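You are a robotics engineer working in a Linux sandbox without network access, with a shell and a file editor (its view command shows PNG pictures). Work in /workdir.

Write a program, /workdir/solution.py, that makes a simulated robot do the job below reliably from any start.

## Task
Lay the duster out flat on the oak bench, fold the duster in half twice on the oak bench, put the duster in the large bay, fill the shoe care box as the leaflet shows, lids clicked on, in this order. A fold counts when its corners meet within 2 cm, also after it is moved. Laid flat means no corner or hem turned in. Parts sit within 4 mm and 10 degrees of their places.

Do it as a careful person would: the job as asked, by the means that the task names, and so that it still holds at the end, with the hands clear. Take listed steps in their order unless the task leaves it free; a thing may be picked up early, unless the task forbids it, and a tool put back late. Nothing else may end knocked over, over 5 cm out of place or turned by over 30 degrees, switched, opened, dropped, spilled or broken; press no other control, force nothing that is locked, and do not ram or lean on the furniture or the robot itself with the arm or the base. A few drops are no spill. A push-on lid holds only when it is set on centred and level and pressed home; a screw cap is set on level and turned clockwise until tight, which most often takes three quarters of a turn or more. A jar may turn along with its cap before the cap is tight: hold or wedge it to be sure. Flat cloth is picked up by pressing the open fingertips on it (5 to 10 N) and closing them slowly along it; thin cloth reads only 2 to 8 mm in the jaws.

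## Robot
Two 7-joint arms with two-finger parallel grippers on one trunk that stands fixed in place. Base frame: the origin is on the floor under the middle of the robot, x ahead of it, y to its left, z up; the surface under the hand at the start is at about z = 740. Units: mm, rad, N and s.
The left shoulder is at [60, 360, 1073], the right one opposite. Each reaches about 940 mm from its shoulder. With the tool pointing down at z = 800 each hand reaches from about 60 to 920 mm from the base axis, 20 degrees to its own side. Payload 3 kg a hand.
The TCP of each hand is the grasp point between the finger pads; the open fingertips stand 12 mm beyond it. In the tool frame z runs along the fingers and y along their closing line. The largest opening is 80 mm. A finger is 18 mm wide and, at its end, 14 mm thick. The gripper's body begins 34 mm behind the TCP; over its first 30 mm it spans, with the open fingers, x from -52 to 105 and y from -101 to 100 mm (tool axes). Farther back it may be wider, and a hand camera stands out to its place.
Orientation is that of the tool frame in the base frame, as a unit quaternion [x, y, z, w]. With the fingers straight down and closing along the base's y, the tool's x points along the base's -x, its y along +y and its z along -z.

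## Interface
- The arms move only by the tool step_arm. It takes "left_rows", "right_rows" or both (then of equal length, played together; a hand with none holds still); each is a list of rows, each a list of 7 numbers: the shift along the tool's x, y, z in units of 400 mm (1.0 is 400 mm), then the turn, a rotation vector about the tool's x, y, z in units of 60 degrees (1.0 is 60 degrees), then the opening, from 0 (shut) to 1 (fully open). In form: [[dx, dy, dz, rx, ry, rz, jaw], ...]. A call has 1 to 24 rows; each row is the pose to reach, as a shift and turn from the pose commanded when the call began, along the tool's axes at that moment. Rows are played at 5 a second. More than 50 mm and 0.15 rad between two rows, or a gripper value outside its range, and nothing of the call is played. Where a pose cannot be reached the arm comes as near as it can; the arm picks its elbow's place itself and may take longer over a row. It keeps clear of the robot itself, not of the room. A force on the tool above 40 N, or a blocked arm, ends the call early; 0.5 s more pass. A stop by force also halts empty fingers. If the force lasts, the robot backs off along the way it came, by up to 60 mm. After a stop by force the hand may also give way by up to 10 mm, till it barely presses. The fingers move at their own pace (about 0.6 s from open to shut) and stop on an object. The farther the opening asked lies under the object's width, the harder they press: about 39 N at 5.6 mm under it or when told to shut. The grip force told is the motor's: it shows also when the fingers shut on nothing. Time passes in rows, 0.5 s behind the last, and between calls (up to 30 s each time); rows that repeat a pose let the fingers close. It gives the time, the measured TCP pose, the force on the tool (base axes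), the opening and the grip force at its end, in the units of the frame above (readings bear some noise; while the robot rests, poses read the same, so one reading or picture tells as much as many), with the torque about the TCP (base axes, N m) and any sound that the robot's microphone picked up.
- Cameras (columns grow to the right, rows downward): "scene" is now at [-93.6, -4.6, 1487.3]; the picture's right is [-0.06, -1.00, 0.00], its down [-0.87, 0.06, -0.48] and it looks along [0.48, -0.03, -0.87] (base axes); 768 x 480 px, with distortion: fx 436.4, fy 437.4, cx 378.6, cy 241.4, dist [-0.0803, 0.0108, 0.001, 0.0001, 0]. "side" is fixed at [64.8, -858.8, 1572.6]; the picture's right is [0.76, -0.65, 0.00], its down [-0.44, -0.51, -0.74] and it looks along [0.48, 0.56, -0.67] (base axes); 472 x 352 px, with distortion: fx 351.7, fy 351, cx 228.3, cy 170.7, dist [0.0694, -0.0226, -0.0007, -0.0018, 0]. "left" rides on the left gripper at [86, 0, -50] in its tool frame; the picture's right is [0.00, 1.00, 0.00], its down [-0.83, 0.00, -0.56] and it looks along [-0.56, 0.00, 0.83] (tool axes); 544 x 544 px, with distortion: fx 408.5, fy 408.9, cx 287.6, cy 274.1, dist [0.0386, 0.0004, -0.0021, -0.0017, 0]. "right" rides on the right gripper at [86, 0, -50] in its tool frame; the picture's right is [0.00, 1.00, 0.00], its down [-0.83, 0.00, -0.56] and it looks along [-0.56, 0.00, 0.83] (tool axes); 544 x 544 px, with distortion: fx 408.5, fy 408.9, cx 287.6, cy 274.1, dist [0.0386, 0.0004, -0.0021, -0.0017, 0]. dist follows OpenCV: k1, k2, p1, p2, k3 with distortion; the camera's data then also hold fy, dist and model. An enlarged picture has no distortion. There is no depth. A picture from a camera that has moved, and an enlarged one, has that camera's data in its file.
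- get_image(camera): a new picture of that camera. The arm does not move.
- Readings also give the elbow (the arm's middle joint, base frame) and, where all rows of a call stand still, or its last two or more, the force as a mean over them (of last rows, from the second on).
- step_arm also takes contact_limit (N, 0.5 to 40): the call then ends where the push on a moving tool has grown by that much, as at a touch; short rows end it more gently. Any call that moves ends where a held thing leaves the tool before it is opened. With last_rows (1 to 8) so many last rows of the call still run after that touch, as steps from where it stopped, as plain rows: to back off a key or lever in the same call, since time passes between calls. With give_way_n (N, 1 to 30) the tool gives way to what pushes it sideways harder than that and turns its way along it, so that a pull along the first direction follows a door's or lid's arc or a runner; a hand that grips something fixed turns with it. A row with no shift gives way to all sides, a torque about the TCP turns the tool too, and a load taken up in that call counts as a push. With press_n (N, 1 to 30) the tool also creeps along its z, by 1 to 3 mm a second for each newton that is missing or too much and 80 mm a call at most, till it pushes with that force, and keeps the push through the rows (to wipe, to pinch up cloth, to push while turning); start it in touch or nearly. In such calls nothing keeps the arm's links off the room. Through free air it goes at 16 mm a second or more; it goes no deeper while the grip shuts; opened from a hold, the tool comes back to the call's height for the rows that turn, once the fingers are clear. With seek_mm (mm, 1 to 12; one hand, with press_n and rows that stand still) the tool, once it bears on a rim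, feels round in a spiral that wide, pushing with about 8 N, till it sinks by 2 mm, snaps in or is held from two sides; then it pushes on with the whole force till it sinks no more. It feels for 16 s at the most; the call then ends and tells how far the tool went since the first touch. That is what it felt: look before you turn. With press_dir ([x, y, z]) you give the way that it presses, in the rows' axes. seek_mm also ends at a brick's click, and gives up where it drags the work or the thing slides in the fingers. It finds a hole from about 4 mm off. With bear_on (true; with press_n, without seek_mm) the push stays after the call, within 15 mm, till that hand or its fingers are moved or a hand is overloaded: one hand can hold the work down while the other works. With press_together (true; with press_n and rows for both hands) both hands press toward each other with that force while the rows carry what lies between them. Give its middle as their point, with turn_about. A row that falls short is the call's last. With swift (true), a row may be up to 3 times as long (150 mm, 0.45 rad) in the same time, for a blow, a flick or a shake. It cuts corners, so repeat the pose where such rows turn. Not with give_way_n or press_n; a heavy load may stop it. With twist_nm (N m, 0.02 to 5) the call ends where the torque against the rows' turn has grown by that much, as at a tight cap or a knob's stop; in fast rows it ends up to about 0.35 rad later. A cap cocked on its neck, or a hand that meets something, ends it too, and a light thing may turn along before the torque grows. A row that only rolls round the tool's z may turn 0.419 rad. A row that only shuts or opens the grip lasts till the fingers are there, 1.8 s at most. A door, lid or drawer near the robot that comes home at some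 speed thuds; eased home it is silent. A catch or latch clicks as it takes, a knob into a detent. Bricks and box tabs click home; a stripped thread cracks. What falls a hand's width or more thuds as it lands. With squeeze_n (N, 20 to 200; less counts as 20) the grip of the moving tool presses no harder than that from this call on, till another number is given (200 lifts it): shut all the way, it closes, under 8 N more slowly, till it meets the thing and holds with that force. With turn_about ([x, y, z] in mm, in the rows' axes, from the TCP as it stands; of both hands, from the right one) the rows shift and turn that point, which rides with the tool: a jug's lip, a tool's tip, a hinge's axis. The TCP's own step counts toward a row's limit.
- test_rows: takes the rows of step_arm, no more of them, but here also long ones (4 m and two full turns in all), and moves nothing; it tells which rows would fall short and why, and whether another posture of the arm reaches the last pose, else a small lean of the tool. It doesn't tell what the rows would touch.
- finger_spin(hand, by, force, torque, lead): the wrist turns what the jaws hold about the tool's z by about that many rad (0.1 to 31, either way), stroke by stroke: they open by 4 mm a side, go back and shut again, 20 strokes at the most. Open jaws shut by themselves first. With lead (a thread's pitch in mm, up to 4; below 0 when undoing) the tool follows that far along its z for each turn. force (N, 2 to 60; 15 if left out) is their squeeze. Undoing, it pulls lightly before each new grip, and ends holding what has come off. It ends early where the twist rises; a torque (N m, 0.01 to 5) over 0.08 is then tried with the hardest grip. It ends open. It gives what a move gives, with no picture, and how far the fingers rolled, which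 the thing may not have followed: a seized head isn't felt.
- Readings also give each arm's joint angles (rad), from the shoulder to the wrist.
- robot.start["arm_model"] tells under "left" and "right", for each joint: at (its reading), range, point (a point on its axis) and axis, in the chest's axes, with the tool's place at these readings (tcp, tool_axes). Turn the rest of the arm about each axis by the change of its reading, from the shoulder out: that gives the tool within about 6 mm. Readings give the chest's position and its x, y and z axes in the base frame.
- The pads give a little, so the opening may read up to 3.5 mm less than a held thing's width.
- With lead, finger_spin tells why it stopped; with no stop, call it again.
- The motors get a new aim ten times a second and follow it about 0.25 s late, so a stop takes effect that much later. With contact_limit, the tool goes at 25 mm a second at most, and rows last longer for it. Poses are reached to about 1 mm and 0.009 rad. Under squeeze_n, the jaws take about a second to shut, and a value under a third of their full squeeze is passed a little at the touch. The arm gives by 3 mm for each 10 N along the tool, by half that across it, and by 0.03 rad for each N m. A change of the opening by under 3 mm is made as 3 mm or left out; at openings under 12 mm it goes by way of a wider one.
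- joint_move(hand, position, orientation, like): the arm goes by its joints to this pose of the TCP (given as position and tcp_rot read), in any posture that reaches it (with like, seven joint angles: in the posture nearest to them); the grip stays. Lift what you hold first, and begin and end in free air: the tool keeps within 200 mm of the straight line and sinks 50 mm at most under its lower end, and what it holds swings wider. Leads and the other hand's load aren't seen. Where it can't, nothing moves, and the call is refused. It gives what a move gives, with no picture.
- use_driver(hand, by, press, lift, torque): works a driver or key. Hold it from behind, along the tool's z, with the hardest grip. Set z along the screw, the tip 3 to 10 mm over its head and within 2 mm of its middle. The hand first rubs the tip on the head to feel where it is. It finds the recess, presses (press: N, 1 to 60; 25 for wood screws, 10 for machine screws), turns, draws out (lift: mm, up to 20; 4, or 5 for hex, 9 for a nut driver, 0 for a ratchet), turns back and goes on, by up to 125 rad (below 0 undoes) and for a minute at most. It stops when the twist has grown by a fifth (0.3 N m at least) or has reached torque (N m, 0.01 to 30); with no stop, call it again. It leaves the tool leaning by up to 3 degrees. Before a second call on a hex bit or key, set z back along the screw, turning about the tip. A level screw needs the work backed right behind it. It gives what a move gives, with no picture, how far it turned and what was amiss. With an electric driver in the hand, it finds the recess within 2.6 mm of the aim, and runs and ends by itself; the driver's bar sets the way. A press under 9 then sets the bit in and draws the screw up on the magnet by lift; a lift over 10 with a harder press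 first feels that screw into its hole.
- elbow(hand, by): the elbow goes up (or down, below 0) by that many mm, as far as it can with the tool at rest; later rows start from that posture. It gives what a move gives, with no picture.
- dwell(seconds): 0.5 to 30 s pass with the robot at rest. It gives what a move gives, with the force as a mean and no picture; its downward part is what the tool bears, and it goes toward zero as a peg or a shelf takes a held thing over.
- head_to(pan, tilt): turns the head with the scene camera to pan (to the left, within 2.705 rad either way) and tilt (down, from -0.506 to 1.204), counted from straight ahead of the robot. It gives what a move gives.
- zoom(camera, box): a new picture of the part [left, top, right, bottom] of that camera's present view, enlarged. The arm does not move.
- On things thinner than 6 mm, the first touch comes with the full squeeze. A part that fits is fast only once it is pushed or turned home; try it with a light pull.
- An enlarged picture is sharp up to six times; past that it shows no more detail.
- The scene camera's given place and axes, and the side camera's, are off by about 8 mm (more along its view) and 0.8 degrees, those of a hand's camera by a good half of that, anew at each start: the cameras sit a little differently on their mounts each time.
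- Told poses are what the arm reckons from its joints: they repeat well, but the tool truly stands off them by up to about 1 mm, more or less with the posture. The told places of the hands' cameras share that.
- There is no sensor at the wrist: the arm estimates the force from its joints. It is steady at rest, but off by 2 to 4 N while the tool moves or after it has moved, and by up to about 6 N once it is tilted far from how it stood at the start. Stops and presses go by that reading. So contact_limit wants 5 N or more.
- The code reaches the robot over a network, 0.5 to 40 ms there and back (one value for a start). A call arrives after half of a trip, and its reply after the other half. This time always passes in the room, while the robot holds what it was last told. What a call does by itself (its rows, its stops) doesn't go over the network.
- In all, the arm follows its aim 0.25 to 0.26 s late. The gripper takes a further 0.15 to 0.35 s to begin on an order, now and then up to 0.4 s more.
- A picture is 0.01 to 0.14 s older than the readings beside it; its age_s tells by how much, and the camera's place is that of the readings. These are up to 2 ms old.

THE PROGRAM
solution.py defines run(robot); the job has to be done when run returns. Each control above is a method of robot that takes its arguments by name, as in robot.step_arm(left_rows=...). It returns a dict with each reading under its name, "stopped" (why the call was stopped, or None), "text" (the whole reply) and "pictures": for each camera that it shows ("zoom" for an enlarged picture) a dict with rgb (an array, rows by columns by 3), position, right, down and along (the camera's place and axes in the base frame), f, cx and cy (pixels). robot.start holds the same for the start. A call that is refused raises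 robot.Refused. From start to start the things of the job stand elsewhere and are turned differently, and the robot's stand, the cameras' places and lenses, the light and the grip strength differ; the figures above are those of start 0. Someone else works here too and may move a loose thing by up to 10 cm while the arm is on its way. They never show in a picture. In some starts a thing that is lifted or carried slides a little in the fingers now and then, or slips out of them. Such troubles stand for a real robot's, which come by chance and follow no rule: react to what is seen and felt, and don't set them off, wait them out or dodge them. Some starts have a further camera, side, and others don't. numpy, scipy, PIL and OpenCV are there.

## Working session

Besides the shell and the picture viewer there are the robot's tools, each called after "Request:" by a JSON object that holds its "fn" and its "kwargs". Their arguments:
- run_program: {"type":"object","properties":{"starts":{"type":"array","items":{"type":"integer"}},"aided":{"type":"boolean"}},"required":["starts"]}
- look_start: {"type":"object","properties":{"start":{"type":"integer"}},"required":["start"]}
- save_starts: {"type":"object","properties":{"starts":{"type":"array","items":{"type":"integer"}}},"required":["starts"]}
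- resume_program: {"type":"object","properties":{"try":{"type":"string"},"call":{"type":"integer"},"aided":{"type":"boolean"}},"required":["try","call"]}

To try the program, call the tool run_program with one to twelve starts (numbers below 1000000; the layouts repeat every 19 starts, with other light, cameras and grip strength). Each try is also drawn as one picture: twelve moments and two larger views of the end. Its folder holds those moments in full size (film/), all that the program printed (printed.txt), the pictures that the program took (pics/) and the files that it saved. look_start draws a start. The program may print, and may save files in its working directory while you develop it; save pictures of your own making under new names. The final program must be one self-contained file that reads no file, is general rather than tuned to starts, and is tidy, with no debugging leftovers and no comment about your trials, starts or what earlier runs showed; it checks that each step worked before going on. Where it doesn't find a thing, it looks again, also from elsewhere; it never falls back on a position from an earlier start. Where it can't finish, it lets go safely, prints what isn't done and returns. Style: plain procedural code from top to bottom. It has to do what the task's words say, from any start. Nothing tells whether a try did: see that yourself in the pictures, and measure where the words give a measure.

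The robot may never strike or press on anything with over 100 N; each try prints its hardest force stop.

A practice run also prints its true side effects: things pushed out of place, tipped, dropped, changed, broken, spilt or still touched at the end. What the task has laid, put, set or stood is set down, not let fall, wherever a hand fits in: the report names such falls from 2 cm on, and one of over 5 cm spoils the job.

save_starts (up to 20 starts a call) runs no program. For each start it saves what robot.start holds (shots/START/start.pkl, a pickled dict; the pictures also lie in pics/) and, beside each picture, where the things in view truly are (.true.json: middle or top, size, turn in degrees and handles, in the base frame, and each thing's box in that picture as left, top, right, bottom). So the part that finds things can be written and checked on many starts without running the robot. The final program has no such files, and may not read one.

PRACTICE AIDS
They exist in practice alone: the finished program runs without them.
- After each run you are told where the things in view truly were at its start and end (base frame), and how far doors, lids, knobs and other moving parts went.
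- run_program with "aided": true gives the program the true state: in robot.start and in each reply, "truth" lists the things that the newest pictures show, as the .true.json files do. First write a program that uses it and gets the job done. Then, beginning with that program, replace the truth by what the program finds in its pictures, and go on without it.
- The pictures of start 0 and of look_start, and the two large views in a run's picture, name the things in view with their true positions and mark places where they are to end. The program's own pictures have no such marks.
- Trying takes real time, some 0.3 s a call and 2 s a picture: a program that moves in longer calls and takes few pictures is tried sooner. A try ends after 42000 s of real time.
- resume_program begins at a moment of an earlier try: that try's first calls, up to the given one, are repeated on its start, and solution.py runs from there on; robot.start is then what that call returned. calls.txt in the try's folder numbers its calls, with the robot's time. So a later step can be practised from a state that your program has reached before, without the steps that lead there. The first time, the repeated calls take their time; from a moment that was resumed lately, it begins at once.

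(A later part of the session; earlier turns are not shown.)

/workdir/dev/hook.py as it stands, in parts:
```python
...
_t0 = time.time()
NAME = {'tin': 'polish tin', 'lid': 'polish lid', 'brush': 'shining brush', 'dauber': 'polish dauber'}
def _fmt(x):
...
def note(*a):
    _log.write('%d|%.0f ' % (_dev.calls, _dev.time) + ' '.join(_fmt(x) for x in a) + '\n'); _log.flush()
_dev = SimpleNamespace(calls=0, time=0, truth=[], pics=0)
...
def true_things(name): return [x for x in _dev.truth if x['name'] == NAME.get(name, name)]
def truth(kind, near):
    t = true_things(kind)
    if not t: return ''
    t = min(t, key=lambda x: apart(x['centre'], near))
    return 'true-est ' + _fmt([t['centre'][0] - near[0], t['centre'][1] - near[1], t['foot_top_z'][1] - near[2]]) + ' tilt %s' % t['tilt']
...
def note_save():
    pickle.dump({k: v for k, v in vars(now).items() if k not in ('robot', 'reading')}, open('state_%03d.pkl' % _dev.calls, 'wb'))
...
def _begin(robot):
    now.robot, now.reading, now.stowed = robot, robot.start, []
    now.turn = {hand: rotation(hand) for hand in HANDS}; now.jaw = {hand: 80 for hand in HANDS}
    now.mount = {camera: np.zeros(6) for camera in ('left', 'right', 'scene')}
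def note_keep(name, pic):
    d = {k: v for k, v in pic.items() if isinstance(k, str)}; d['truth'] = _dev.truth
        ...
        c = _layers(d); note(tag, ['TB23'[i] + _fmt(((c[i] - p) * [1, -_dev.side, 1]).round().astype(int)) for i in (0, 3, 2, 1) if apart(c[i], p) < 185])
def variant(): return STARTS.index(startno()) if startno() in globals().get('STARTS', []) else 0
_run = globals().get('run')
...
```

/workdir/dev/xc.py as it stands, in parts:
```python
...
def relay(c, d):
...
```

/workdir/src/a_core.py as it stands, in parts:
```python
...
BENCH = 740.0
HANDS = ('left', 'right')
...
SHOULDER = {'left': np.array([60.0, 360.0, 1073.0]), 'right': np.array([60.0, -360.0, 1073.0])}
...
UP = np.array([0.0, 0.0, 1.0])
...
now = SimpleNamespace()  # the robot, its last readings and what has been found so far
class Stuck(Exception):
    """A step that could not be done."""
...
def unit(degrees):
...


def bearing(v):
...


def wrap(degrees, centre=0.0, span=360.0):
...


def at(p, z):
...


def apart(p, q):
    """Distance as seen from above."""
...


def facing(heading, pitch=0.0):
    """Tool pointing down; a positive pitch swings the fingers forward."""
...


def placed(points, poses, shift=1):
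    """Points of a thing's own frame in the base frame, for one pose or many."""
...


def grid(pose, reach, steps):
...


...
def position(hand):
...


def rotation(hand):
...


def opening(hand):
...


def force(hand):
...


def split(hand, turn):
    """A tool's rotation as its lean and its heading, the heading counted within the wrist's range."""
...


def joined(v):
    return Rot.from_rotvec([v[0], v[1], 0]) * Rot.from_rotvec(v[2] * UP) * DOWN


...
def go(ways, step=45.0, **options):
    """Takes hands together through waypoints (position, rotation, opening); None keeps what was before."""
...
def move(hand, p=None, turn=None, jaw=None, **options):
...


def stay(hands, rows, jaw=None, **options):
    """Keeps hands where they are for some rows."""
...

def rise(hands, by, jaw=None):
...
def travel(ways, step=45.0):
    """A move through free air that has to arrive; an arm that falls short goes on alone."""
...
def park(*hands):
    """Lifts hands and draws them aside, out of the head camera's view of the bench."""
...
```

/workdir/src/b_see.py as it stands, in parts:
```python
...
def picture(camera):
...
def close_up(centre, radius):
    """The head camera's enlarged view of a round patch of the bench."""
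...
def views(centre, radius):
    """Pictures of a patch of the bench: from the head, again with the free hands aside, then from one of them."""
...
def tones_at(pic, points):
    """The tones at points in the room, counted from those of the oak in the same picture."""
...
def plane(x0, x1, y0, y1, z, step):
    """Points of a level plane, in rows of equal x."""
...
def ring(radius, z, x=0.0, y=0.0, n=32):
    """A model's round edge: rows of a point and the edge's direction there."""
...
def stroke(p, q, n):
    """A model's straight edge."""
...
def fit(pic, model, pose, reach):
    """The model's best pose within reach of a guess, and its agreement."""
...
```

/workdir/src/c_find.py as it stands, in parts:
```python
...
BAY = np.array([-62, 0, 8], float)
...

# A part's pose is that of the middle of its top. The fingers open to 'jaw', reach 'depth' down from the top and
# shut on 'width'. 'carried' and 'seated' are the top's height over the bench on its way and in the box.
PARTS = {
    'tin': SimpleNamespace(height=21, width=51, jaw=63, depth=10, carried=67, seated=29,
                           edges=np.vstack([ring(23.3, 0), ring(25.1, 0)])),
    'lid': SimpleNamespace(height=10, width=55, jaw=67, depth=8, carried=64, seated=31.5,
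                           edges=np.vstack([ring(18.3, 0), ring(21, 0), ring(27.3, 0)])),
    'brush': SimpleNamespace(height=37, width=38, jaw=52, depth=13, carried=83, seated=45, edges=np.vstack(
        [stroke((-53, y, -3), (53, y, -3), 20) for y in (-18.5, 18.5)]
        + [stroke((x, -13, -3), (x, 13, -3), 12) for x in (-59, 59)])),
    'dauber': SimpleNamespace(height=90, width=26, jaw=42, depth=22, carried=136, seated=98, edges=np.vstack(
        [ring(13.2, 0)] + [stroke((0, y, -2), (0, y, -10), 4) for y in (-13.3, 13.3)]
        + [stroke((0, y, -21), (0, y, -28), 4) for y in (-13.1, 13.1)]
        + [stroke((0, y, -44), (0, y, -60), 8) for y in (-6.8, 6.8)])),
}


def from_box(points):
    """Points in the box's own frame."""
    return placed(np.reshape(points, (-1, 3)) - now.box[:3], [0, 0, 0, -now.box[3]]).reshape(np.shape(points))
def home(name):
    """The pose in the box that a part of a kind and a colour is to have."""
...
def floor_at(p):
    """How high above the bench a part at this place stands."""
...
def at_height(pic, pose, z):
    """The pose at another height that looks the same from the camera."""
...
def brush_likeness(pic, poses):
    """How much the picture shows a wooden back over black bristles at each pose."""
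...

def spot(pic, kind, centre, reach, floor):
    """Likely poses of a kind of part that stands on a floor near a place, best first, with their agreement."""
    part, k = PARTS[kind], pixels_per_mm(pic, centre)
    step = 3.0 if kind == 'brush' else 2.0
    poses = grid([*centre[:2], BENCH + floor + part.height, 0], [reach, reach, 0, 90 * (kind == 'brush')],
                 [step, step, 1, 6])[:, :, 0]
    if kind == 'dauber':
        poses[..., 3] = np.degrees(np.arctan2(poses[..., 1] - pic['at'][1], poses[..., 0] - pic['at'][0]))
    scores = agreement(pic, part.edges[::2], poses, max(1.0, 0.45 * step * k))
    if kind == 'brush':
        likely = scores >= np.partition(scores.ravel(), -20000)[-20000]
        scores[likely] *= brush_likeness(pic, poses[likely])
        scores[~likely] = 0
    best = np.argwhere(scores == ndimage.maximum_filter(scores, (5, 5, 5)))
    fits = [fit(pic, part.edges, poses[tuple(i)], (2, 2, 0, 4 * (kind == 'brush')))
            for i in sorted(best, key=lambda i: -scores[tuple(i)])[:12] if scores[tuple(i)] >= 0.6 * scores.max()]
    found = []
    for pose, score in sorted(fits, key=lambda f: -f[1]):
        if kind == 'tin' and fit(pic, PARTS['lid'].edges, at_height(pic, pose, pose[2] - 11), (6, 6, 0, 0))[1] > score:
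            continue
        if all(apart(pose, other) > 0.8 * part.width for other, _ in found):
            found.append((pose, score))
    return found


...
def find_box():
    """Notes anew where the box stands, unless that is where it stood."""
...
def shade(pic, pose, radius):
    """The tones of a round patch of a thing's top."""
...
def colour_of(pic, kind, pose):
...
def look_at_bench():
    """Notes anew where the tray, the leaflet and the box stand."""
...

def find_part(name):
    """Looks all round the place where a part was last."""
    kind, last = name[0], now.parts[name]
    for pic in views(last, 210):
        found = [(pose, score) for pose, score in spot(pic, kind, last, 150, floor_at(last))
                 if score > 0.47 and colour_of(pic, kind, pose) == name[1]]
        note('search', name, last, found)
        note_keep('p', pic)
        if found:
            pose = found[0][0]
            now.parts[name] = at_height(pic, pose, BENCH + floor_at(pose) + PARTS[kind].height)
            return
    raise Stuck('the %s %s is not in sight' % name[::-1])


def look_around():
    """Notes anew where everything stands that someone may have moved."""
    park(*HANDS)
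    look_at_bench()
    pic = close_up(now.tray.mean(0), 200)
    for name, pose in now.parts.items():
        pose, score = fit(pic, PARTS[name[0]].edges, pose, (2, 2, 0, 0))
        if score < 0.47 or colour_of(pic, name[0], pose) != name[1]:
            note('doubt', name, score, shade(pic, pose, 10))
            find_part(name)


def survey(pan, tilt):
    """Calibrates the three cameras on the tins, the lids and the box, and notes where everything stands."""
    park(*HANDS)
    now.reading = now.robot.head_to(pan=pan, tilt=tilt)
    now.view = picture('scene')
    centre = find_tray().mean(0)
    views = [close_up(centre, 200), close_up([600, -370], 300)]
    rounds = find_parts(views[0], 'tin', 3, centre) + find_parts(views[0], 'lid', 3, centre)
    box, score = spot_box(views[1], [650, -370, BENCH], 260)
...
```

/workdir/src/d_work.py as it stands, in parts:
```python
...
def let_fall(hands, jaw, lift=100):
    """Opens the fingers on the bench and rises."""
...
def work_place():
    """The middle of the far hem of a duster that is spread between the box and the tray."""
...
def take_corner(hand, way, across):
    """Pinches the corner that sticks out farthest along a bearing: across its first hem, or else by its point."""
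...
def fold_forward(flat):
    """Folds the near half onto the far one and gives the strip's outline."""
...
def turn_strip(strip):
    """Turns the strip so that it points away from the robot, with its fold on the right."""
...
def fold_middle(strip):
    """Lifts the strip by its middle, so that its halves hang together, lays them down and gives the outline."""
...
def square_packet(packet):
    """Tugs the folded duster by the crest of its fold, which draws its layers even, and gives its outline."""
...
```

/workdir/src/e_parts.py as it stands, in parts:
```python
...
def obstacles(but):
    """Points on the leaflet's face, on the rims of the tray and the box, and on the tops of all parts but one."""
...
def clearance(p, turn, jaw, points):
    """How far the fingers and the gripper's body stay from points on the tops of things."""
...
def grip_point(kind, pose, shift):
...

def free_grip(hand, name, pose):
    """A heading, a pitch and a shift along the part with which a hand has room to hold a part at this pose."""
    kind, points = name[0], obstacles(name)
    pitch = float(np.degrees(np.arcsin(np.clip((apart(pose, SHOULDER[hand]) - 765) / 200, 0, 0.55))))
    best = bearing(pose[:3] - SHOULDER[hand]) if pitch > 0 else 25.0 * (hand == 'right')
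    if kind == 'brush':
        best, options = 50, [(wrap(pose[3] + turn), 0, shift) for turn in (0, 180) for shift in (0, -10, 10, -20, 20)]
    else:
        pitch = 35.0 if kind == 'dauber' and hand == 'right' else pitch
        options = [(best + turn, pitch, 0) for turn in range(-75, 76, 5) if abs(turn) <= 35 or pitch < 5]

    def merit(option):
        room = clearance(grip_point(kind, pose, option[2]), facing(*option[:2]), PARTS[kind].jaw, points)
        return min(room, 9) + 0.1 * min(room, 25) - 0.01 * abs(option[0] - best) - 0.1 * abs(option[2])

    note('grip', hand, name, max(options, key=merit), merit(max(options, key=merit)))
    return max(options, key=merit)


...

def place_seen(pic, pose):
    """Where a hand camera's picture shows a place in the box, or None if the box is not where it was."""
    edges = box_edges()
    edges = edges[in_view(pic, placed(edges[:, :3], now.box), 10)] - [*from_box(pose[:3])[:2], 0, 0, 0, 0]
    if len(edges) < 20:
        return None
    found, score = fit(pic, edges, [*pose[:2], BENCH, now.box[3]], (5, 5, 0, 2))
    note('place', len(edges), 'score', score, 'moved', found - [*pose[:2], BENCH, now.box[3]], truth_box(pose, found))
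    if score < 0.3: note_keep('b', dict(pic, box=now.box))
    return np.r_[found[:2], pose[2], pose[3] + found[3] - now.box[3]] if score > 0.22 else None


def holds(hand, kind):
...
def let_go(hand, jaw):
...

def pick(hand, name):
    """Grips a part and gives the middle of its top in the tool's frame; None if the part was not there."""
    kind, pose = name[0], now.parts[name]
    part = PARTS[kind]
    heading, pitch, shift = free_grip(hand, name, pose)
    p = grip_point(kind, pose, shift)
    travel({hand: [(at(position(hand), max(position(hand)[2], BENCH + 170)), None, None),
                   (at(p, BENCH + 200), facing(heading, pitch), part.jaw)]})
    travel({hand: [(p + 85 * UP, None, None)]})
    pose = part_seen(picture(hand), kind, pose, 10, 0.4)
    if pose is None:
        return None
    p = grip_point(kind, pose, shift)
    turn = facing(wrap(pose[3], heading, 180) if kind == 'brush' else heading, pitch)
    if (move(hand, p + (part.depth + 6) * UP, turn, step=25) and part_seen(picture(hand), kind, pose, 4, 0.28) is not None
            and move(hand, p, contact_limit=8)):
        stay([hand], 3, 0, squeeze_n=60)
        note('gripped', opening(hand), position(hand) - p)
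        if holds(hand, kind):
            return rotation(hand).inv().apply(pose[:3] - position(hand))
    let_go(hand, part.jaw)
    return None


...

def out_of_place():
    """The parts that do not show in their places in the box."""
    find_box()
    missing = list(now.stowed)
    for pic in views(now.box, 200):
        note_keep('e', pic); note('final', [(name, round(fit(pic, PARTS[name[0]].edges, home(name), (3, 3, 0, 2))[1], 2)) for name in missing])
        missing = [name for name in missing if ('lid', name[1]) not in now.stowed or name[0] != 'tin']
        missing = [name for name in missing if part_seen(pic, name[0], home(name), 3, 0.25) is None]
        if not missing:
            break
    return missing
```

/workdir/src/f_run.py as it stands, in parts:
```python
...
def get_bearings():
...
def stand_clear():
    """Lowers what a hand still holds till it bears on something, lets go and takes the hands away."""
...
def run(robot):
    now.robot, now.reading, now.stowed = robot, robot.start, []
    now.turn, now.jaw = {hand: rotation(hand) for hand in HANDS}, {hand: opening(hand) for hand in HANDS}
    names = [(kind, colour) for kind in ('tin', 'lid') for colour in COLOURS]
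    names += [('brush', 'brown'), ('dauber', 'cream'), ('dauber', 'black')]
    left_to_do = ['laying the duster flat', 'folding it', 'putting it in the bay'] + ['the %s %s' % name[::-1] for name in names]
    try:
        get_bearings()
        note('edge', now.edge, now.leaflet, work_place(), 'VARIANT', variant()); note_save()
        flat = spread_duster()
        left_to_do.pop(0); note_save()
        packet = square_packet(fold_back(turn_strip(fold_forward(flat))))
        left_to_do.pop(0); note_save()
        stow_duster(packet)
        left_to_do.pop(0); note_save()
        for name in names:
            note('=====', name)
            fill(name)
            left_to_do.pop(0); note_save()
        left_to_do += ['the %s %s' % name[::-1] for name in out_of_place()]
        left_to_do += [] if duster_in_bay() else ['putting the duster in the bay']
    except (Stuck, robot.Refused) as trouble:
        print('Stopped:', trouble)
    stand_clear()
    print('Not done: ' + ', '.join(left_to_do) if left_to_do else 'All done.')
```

View /workdir/tmp/m.png

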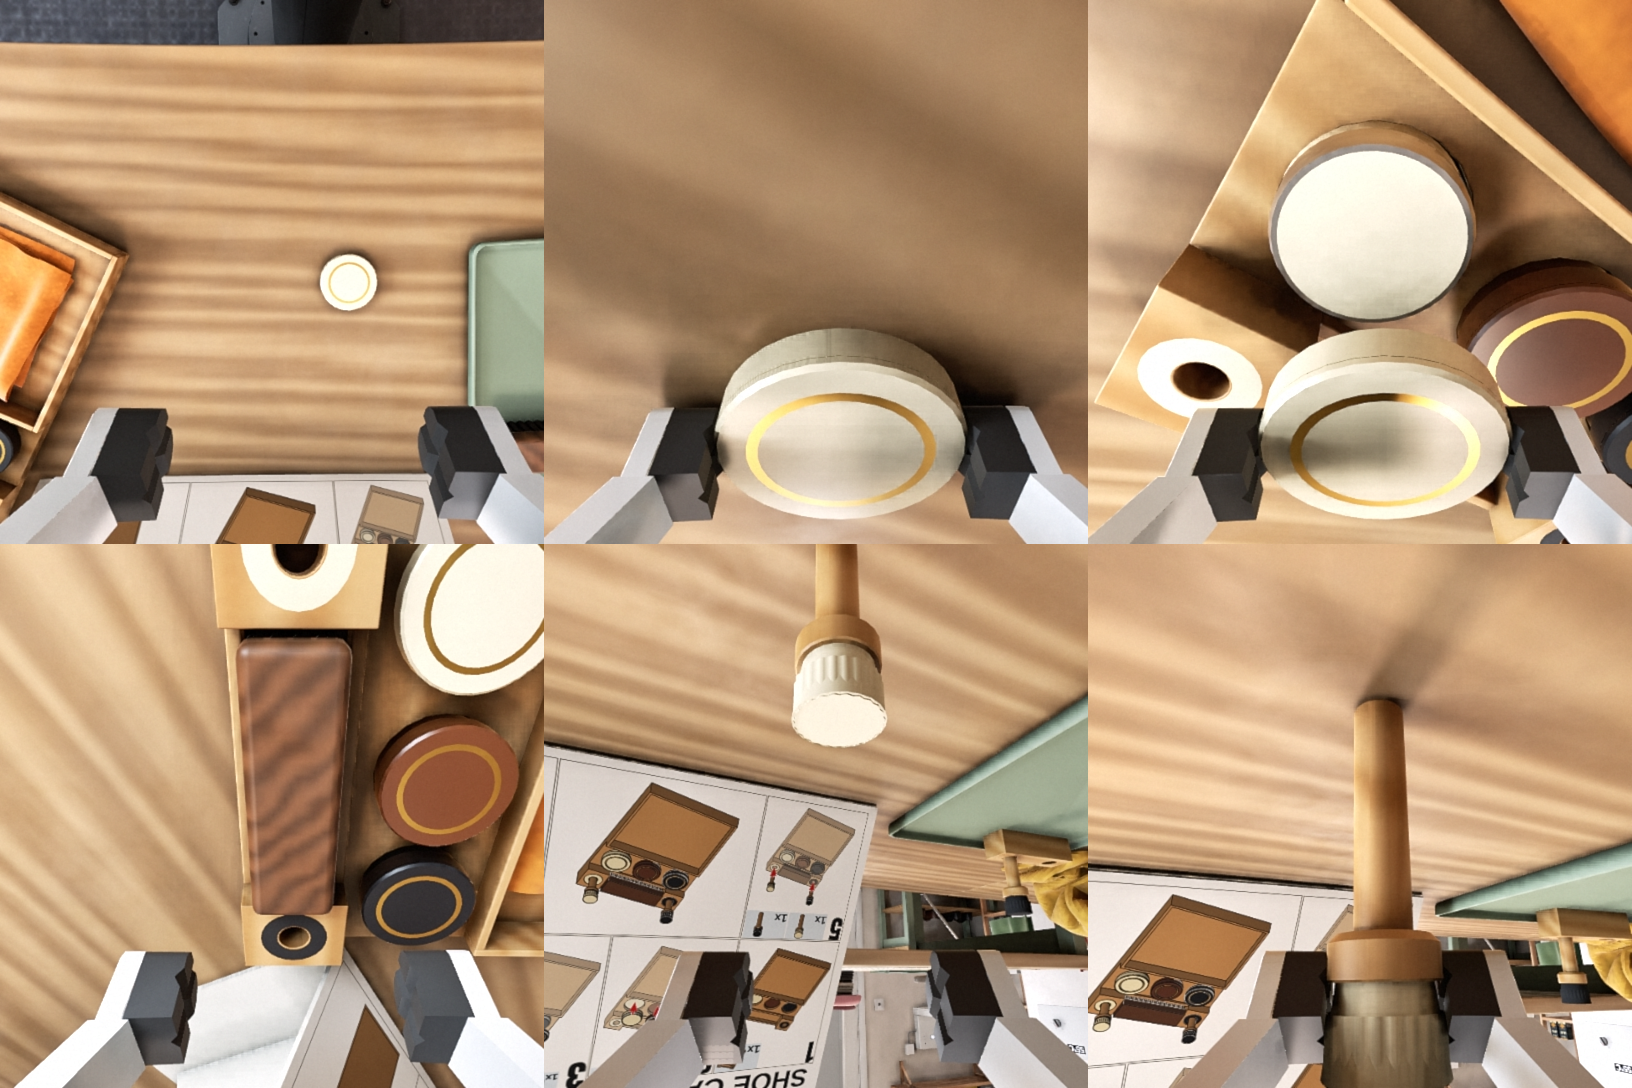

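```bash
cd /workdir
python3 - <<'EOF'
import re
p='/workdir/src/c_find.py'; s=open(p).read()
s=s.replace('''# A part's pose is that of the middle of its top. The fingers open to 'jaw', reach 'depth' down from the top and
# shut on 'width'. 'carried' and 'seated' are the top's height over the bench on its way and in the box.
PARTS = {
    'tin': SimpleNamespace(height=21, width=51, jaw=63, depth=10, carried=67, seated=29,
                           edges=np.vstack([ring(23.3, 0), ring(25.1, 0)])),
    'lid': SimpleNamespace(height=10, width=55, jaw=67, depth=8, carried=64, seated=31.5,
                           edges=np.vstack([ring(18.3, 0), ring(21, 0), ring(27.3, 0)])),
    'brush': SimpleNamespace(height=37, width=38, jaw=52, depth=13, carried=83, seated=45, edges=np.vstack(
''','''# A part's pose is that of the middle of its top. The fingers open to 'jaw', reach 'depth' down from the top and
# shut on 'width'. 'carried' and 'seated' are the top's height over the bench on its way and in the box.
# A part looks the same after a turn by 'period'. A fallen dauber's pose is that of its head, facing from its stem.
PARTS = {
    'tin': SimpleNamespace(height=21, width=51, jaw=63, depth=10, carried=67, seated=29, period=0,
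                           edges=np.vstack([ring(23.3, 0), ring(25.1, 0)])),
    'lid': SimpleNamespace(height=10, width=55, jaw=67, depth=8, carried=64, seated=31.5, period=0,
                           edges=np.vstack([ring(18.3, 0), ring(21, 0), ring(27.3, 0)])),
    'brush': SimpleNamespace(height=37, width=38, jaw=52, depth=13, carried=83, seated=45, period=180, edges=np.vstack(
''')
s=s.replace('''carried=136, seated=98, edges=np.vstack(''','''carried=136, seated=98, period=0, edges=np.vstack(''')
s=s.replace('''        + [stroke((0, y, -44), (0, y, -60), 8) for y in (-6.8, 6.8)])),
}''','''        + [stroke((0, y, -44), (0, y, -60), 8) for y in (-6.8, 6.8)])),
    'fallen dauber': SimpleNamespace(height=26, width=26, jaw=42, depth=20, carried=72, period=360, edges=np.vstack(
        [stroke((8, y, -13), (-19, y, -14), 8) for y in (-13.4, 13.4)]
        + [stroke((-26, y, -15), (-77, y, -19), 12) for y in (-7.2, 7.2)]
        + [stroke((x, -6, -0.7), (x, 6, -0.7), 4) for x in (10, -9)])),
}''')
s=s.replace('''def spot(pic, kind''','''def fallen_likeness(pic, poses):
    """How much the picture shows a black or cream head on a wooden stem at each pose."""
    head = tones_at(pic, placed(plane(-4, 7, -6, 7, -1, 4).reshape(-1, 3), poses))
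    stem = tones_at(pic, placed(stroke((-24, 0, -8), (-76, 0, -12), 8)[:, :3], poses))
    return (head[..., 1] + 0.5 * head[..., 2] < -0.13).mean(-1) * (stem[..., 1] + 0.5 * stem[..., 2] > -0.05).mean(-1)


def spot(pic, kind''')
s=s.replace('''    step = 3.0 if kind == 'brush' else 2.0
    poses = grid([*centre[:2], BENCH + floor + part.height, 0], [reach, reach, 0, 90 * (kind == 'brush')],
                 [step, step, 1, 6])[:, :, 0]''','''    step = 3.0 if part.period else 2.0
    poses = grid([*centre[:2], BENCH + floor + part.height, 0], [reach, reach, 0, part.period / 2], [step, step, 1, 6])[:, :, 0]''')
s=s.replace('''    if kind == 'brush':
        likely = scores >= np.partition(scores.ravel(), -20000)[-20000]
        scores[likely] *= brush_likeness(pic, poses[likely])''','''    if part.period:
        likely = scores >= np.partition(scores.ravel(), -20000)[-20000]
        scores[likely] *= (brush_likeness if kind == 'brush' else fallen_likeness)(pic, poses[likely])''')
s=s.replace("(2, 2, 0, 4 * (kind == 'brush')))","(2, 2, 0, min(4, part.period)))")
a=s.index('def find_part(name):'); b=s.index('def survey(')
s=s[:a]+'''def find_part(name):
    """Looks all round the place where a part was last; a dauber may be found standing or fallen."""
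    colour, last = name[1], now.parts.pop(name)
    kinds = ('dauber', 'fallen dauber') if 'dauber' in name[0] else name[:1]
    for pic in views(last, 210):
        found = [(score, kind, pose) for kind in kinds for pose, score in spot(pic, kind, last, 150, floor_at(last))
                 if score > (0.3 if kind == 'fallen dauber' else 0.47) and colour_of(pic, kind, pose) == colour]
        note('search', name, last, found, [truth(kind, pose) for _, kind, pose in found[:1]])
        note_keep('p', dict(pic, last=last, colour=colour))
        if found:
            _, kind, pose = max(found, key=lambda one: one[0])
            now.parts[kind, colour] = at_height(pic, pose, BENCH + floor_at(pose) + PARTS[kind].height)
            return
    raise Stuck('the %s %s is not in sight' % name[::-1])


def look_around():
    """Notes anew where everything stands that someone may have moved."""
    park(*HANDS)
    look_at_bench()
    pic = close_up(now.tray.mean(0), 200)
    for name, pose in list(now.parts.items()):
        pose, score = fit(pic, PARTS[name[0]].edges, pose, (2, 2, 0, 0))
        if score < 0.47 or colour_of(pic, name[0], pose) != name[1]:
            note('doubt', name, score, shade(pic, pose, 10))
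            find_part(name)


'''+s[b:]
open(p,'w').write(s)

p='/workdir/src/e_parts.py'; s=open(p).read()
a=s.index('def free_grip('); b=s.index('def place_seen(')
s=s[:a]+'''def free_grip(hand, name, pose, pitches=(0,)):
    """A heading, a pitch and a shift along the part with which a hand has room to hold a part at this pose."""
    kind, points = name[0], obstacles(name)
    least = float(np.degrees(np.arcsin(np.clip((apart(pose, SHOULDER[hand]) - 765) / 200, 0, 0.55))))
    best = bearing(pose[:3] - SHOULDER[hand]) if least > 0 else 25.0 * (hand == 'right')
    if PARTS[kind].period:
        shifts = (0, -10, 10, -20, 20) if kind == 'brush' else (0,)
        best, options = 50, [(wrap(pose[3] + turn), 0, shift) for turn in (0, 180) for shift in shifts]
    else:
        options = [(best + turn, pitch, 0) for pitch in np.maximum(pitches, least)
                   for turn in range(-75, 76, 5) if abs(turn) <= 35 or pitch < 5]

    def merit(option):
        room = clearance(grip_point(kind, pose, option[2]), facing(*option[:2]), PARTS[kind].jaw, points)
        return min(room, 12) + 0.1 * min(room, 25) - 0.01 * abs(option[0] - best) - 0.1 * (option[1] + abs(option[2]))

    note('grip', hand, name, max(options, key=merit), merit(max(options, key=merit)))
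    return max(options, key=merit)


def part_seen(pic, kind, pose, reach, least, rise=0):
    """A part's pose in a hand camera's picture, or None if it is not near the guess."""
    pose = np.r_[pose[:3], bearing(pose[:3] - pic['at']) if kind == 'dauber' else pose[3]]
    found, score = fit(pic, PARTS[kind].edges, pose, (reach, reach, rise, min(6, PARTS[kind].period)))
    note('seen', kind, reach, rise, 'score', score, 'moved', found - pose, truth(kind, found))
    if score < least + 0.05 or np.abs(found - pose)[:3].max() > 6 or kind[0] == 'f': note_keep('q', dict(pic, guess=pose, kind=kind))
    return found if score > least else None


'''+s[b:]
a=s.index('def pick('); b=s.index('def out_of_place(')
s=s[:a]+'''def relay():
    """The place on the bench where one hand stands a part for the other."""
    return at([min(600, now.leaflet[0] - 140), work_place()[1]], BENCH)


def pick(hand, name, heading, pitch, shift):
    """Grips a part and gives the middle of its top in the tool's frame; None if the part was not there."""
    kind, pose = name[0], now.parts[name]
    part = PARTS[kind]
    p = grip_point(kind, pose, shift)
    travel({hand: [(at(position(hand), max(position(hand)[2], BENCH + 170)), None, None),
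                   (at(p, BENCH + 200), facing(heading, pitch), part.jaw)]})
    travel({hand: [(p + 85 * UP, None, None)]})
    pose = part_seen(picture(hand), kind, pose, 10, 0.3 if kind == 'fallen dauber' else 0.4)
    if pose is None:
        return None
    p = grip_point(kind, pose, shift)
    turn = facing(wrap(pose[3], heading, 180) if part.period else heading, pitch)
    if (move(hand, p + (part.depth + 6) * UP, turn, step=25) and part_seen(picture(hand), kind, pose, 4, 0.22) is not None
            and move(hand, p, contact_limit=8)):
        stay([hand], 3, 0, squeeze_n=60)
        note('gripped', opening(hand), position(hand) - p)
        if holds(hand, kind):
            return rotation(hand).inv().apply(pose[:3] - position(hand))
    let_go(hand, part.jaw)
    return None


def bring(hand, name, offset, places, turn):
    """Carries a part low over the bench by way of these places; tells whether it is still held."""
    part, yaw = PARTS[name[0]], now.parts[name][3] - heading_of(hand)
    way = [(at(p, BENCH + part.carried) - turn.apply(offset), turn, None) for p in places]
    note_drop(hand, name, way)
    go({hand: [(at(position(hand), way[0][0][2]), None, None)] + way}, step=35)
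    if holds(hand, name[0]) and np.linalg.norm(position(hand) - way[-1][0]) > 10:
        travel({hand: [way[-1]]})
    top = position(hand) + rotation(hand).apply(offset)
    now.parts[name] = np.r_[at(top, BENCH + floor_at(top) + part.height), yaw + heading_of(hand)]
    if not holds(hand, name[0]): note('LOST', name, top, opening(hand))
    return holds(hand, name[0])


def put_down(hand, p, jaw):
    """Lowers a hand to p, or till its part bears on the bench, and takes it away empty."""
    move(hand, p + 14 * UP)
    move(hand, p - 1.5 * UP, step=2.5, contact_limit=6)
    note('set down', position(hand) - p, force(hand), opening(hand))
    let_go(hand, jaw)
    park(hand)


def set_down(hand, name, offset, turn):
    """Sets a held part on the bench where both hands reach it; tells whether that worked."""
    part = PARTS[name[0]]
    if not holds(hand, name[0]) or not bring(hand, name, offset, [relay()], turn):
        stay([hand], 1, part.jaw)
        return False
    put_down(hand, now.parts[name][:3] - rotation(hand).apply(offset), part.width + 16)
    return True


def nearer_hand(name):
    return 'left' if now.parts[name][1] > relay()[1] + 120 else 'right'


def stand_up(colour):
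    """Lays a fallen dauber with its stem to the right, grips it aslant and stands it up; tells whether that worked."""
    name = ('fallen dauber', colour)
    hand = nearer_hand(name)
    offset = pick(hand, name, *free_grip(hand, name, now.parts[name]))
    if offset is None or not set_down(hand, name, offset, facing(heading_of(hand) + 90 - now.parts[name][3])):
        return False
    if pick('right', name, now.parts[name][3], -40, 0) is None:
        return False
    p = at(position('right'), BENCH + 76)
    travel({'right': [(p, None, None), (p + 30 * UP, facing(heading_of('right'), 45), None)]})
    if not holds('right', 'dauber'):
        stay(['right'], 1, 42)
        return False
    put_down('right', p, 42)
    now.parts['dauber', colour] = now.parts.pop(name) + [0, 0, 64, 0]
    return True


def lowered(p):
    """Lowers the right hand to p as far as it goes freely, and gives the height that is left."""
    move('right', at(p, position('right')[2]))
    move('right', p - 1.5 * UP, step=3, contact_limit=7)
    note('lowered', position('right') - p, force('right'))
    return position('right')[2] - p[2]


def pushed_home(kind, p):
    """Takes the right hand with a part to p, feeling for the recess or pressing a lid on; tells whether it sits."""
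    gap = lowered(p)
    if kind == 'lid':
        if 'snap' not in now.reading['text'] and gap < 8:
            stay(['right'], 6, press_n=30)
        if 'snap' not in now.reading['text'] and gap < 8:
            move('right', position('right') - 4 * UP, step=1)
        note('pressed', position('right') - p, force('right'))
        return 'snap' in now.reading['text']
    for shift in (2.5, -2.5, 5, -5) if kind == 'brush' else ():
        if gap > 3:
            rise(['right'], 5)
            gap = lowered(p + shift * unit(heading_of('right')))
    if gap > 3 and kind != 'brush':
        stay(['right'], 3, press_n=9, seek_mm=4, press_dir=rotation('right').inv().apply(-UP).tolist())
        note('sought', position('right') - p, force('right'))
        gap = position('right')[2] - p[2]
        gap = lowered(at(position('right'), p[2])) if gap > 1 else gap
    return gap < 3


def seat(name, offset, heading, pitch):
    """Puts the part that the right hand has gripped in its place in the box; tells whether it sits there."""
    kind, goal = name[0], home(name)
    before = goal[:3] - 60 * unit(now.box[3])

    # The hand stops a little beyond the place, so that its camera sees both the part and the place.
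    if not bring('right', name, offset, [before, goal[:3] + 35 * (pitch < 15) * unit(heading)], facing(heading, pitch)):
        return False
    pic = picture('right')
    goal = place_seen(pic, goal)

    # A round part is centred between the fingers, so where it shows there tells how far the camera errs sideways.
    if kind in ('tin', 'lid'):
        held = part_seen(pic, kind, np.r_[position('right') + rotation('right').apply(offset), 0], 4, 0.4, 3)
        now.sideways += [] if held is None else [rotation('right').inv().apply(held[:3] - position('right'))[1]]
    if goal is not None:
        turn = facing(goal[3] if kind == 'brush' else heading, pitch)
        p = goal[:3] - turn.apply([offset[0], np.median(now.sideways or [0]), offset[2]])
        move('right', at(p, position('right')[2]), turn)
        note_aim(name, offset)
        if pushed_home(kind, p):
            let_go('right', PARTS[kind].width + (5 if kind in ('tin', 'lid') else 10))
            now.parts[name] = goal
            return part_seen(picture('right'), kind, goal, 4, 0.28) is not None
    if holds('right', kind):
        bring('right', name, offset, [before], now.turn['right'])
    return False


def pass_on(hand, name):
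    """Takes a part from where it stands to the relay, or with the right hand into the box; tells whether that worked."""
    heading, pitch = now.box[3] + (90 if name[0] == 'brush' else 36), 0
    if hand == 'right' and name[0] == 'dauber':
        heading, pitch, _ = free_grip(hand, name, home(name), (0, 10, 20, 30))
    grip = free_grip(hand, name, now.parts[name], [pitch])
    offset = pick(hand, name, *grip)
    if offset is None:
        return False
    if hand == 'left' or grip[1] != pitch:
        return set_down(hand, name, offset, now.turn[hand])
    if not seat(name, offset, heading, pitch):
        set_down(hand, name, offset, now.turn[hand])
        return False
    del now.parts[name]
    now.stowed.append(name)
    park(hand)
    return True


def fill(name):
    """Gets a part into the box: the left hand brings it over from the tray, the right one takes it on."""
    for _ in range(12):
        if name in now.parts and nearer_hand(name) == 'right':
            find_box()
        if not (pass_on(nearer_hand(name), name) if name in now.parts else stand_up(name[1])):
            look_around()
        if name in now.stowed:
            return
    raise Stuck('the %s %s does not go into its place' % name[::-1])


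'''+s[b:]
open(p,'w').write(s)

p='/workdir/src/a_core.py'; s=open(p).read()
s=s.replace('''def joined(v):''','''def heading_of(hand):
    return float(np.degrees(split(hand, now.turn[hand])[2]))


def joined(v):''')
open(p,'w').write(s)

p='/workdir/src/f_run.py'; s=open(p).read()
s=s.replace("now.robot, now.reading, now.stowed = robot, robot.start, []","now.robot, now.reading, now.stowed, now.sideways = robot, robot.start, [], []")
s=s.replace("square_packet(fold_back(turn_strip(fold_forward(flat))))","fold_middle(turn_strip(fold_forward(flat)))")
open(p,'w').write(s)

p='/workdir/dev/hook.py'; s=open(p).read()
s=s.replace("'dauber': 'polish dauber'}","'dauber': 'polish dauber', 'fallen dauber': 'polish dauber'}")
s=s.replace("now.robot, now.reading, now.stowed = robot, robot.start, []","now.robot, now.reading, now.stowed, now.sideways = robot, robot.start, [], []")
s=s.replace("def variant():",'''def note_drop(hand, name, way):
    if (hand, *name) in _dev.drop:
        _dev.drop.remove((hand, *name)); p = at(position(hand), way[0][0][2]); share = 0.45 + 0.1 * (variant() % 5)
        a, b = p + (way[0][0] - p) * share, p + (way[0][0] - p) * (share + 0.2)
        go({hand: [(p, None, None), (a, None, None), (b, None, 40)]}, step=25); note('DROP', hand, name); way[:] = [(b, now.turn[hand], None)]
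def note_aim(name, offset):
    if not _dev.truth: return
    note_keep('a', picture('right')); t, b = true_things(name[0]), true_things('shoe care box')
    if not t or not b: return
    t = min(t, key=lambda x: np.linalg.norm(np.array(x['centre']) - position('right')))
    g = placed(from_box(home(name)[:3]), [*b[0]['centre'][:2], BENCH, wrap(b[0]['yaw'] + 90, now.box[3], 180)])[0]
    top = position('right') + rotation('right').apply(offset)
    note('AIM', name[0], placed([t['centre'][0] - g[0], t['centre'][1] - g[1], t['foot_top_z'][1] - top[2]], [0, 0, 0, -heading_of('right')])[0], 'tilt', t['tilt'], 'side', np.median(now.sideways or [0]))
_dev.drop = []
def variant():''')
open(p,'w').write(s)
EOF
cat > dev/y1.py <<'EOF'
STARTS = [228, 230, 234, 239, 240, 243]
def main(robot):
    try:
        _begin(robot); get_bearings()
        take_corner('right', -45, across=False); bay = placed(BAY, now.box)[0]
        go({'right': [(at(position('right'), BENCH + 330), None, None), (at(bay + [0, 0, 0], BENCH + 400), facing(0), None), (at(bay, BENCH + 60), None, None)]}, 30)
        let_fall(['right'], 40); park('right'); find_box()
        _dev.drop = [('left', 'dauber', 'cream'), ('right', 'dauber', 'black')]
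        for name in [('brush', 'brown'), ('dauber', 'cream'), ('dauber', 'black')]:
            note('=====', name)
            try: fill(name)
            except Stuck as e: note('PRINT Stopped', e); stand_clear()
            note_save()
    except Stuck as e: note('PRINT Stopped', e)
EOF
cat dev/build.sh dev/stub.py | head -70; dev/build.sh dev/y1.py
```

```text
#!/bin/bash
# usage: dev/build.sh [extra experiment file]
cd /workdir; cat src/[a-z]_*.py dev/hook.py $@ > solution.py; python3 -m py_compile solution.py && echo built
"""kinematic mock with the perception stubbed out: catches python errors and row-limit violations"""
exec(open('/workdir/dev/replay.py').read().split("os.makedirs('/tmp/mockrun'")[0])
from types import SimpleNamespace
os.makedirs('/tmp/mockrun', exist_ok=True); os.chdir('/tmp/mockrun')
for start in sys.argv[2:]:
    os.environ['MOCK'] = start; m = Replay(sys.argv[1]); g = {}; exec(open('/workdir/solution.py').read(), g)
    rng = np.random.default_rng(int(start)); P = float(os.environ.get('P', 0)); bad = lambda: rng.random() < P
    def folded_as(length, width, z, yaw=0.0):
        c = g['placed'](np.array([[-1, -1, 0], [1, -1, 0], [1, 1, 0], [-1, 1, 0]]) * [length / 2, width / 2, 0], [*g['now'].duster[:2], 742, yaw])
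        s = SimpleNamespace(corners=c, middle=c.mean(0), stray=3, sides=np.array([length, width] * 2), yaw=yaw); g['note_sheet'](s); return s
    g['folded_as'] = folded_as; g['corner_seen'] = lambda hand, p, *a: None if bad() else np.array(p); g['hem'] = lambda rim, p, way, *a: None if bad() else (p, g['unit'](way))
    def after(name, result):
        real = g[name]
        def f(*a, **k):
            try: r = real(*a, **k)
            except g['Stuck']: r = None
            return result(r, *a)
        g[name] = f
    after('outline', lambda r, *a: np.zeros((5, 3)) if r is None and len(a) > 3 and a[3] == 8 else r)
    after('part_seen', lambda r, pic, kind, pose, *a: None if bad() else np.array(pose, float))
    after('place_seen', lambda r, pic, pose: None if bad() else np.array(pose, float))
    after('duster_in_bay', lambda r: True)
    g['find_box'] = g['look_at_bench'] = lambda: None; g['find_part'] = lambda name: None
    g['holds'] = lambda hand, kind: g['now'].jaw[hand] == 0 and not bad()
    rep = m.rep; m.rep = lambda *a: dict(rep(*a), text='snap' if g['now'].jaw['right'] == 0 and m.st['right_position'][2] < 780 and len(g['now'].stowed) in (3, 4, 5) and not bad() else '')
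    g['run'](m); print(start, 'ok', round(m.st['time'], 1), g['_dev'].calls)
    print(''.join(l[:200].rstrip('\n') + '\n' for l in open('log.txt').readlines()[-int(os.environ.get('N', 12)):]))
built
```

```bash
cd /workdir && python3 - <<'EOF'
p='/workdir/src/e_parts.py'; s=open(p).read()
s=s.replace("""    now.parts['dauber', colour] = now.parts.pop(name) + [0, 0, 64, 0]
""","""    del now.parts[name]
    now.parts['dauber', colour] = np.r_[at(p, BENCH + PARTS['dauber'].height), 0]
""")
open(p,'w').write(s)
p='/workdir/dev/stub.py'; s=open(p).read()
s=s.replace("g['find_part'] = lambda name: None","""g['find_part'] = lambda name: 'dauber' in name[0] and abs(g['now'].parts[name][1]) < 200 and g['now'].parts.update({('fallen dauber', name[1]): np.r_[g['now'].parts.pop(name)[:2], 766, 200]})""")
open(p,'w').write(s)
EOF
dev/build.sh dev/y1.py; N=25 P=0.1 timeout 550 python3 dev/stub.py 049_start133 1 2>&1 | cut -c1-180
```

```text
built
1 ok 375.5 300
268|340 set down [0.00,0.00,-1.5] [0.00,0.00,0.00] 2.5
271|346 grip right [dauber,black] [35.0,0.00,0] 14.1
271|346 grip right [dauber,black] [25.0,0.00,0] 14.5
274|349 seen dauber 10 0 score 0.10 moved [-6.6,-0.06,0.00,0.00] true-est [156.6,321.1,5.0] tilt 0
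276|351 seen dauber 4 0 score 0.08 moved [-4.0,-0.56,0.00,0.00] true-est [154.0,321.6,5.0] tilt 0
278|352 gripped 2.5 [0.00,0.00,0.00]
279|355 DROP right [dauber,black]
280|356 LOST [dauber,black] [600.7,-218.1,876.0] 40.0
283|359 doubt [tin,black] 0.00 [-3.0,-0.16,-0.23]
283|359 doubt [tin,brown] 0.00 [-3.0,-0.16,-0.23]
283|359 doubt [tin,cream] 0.00 [-3.0,-0.16,-0.23]
283|359 doubt [lid,black] 0.00 [-3.0,-0.16,-0.23]
283|359 doubt [lid,cream] 0.00 [-3.0,-0.16,-0.23]
283|359 doubt [lid,brown] 0.00 [-3.0,-0.16,-0.23]
283|359 doubt [dauber,black] -0.20 [0.14,-0.14,-0.21]
283|359 grip right [dauber,black] [35.0,0.00,0] 14.1
283|359 grip right [dauber,black] [25.0,0.00,0] 14.5
286|361 seen dauber 10 0 score 0.00 moved [-11.9,-11.9,0.00,0.00] true-est [103.2,555.9,5.0] tilt 0
288|362 seen dauber 4 0 score 0.00 moved [-5.9,-5.9,0.00,0.00] true-est [97.2,549.9,5.0] tilt 0
290|364 gripped 2.5 [0.00,0.00,0.00]
292|366 place 224 score 0.75 moved [0.06,-0.06,0.00,-0.08] true-est [-0.10,0.71]
294|367 AIM dauber [384.0,548.4,-41.0] tilt 0 side 0.00
296|371 lowered [0.00,0.00,-1.5] [0.00,0.00,0.00]
299|374 seen dauber 4 0 score 0.13 moved [-4.8,1.1,0.00,0.00] true-est [4.8,669.0,-3.0] tilt 0
300|376 END real 22.0
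```

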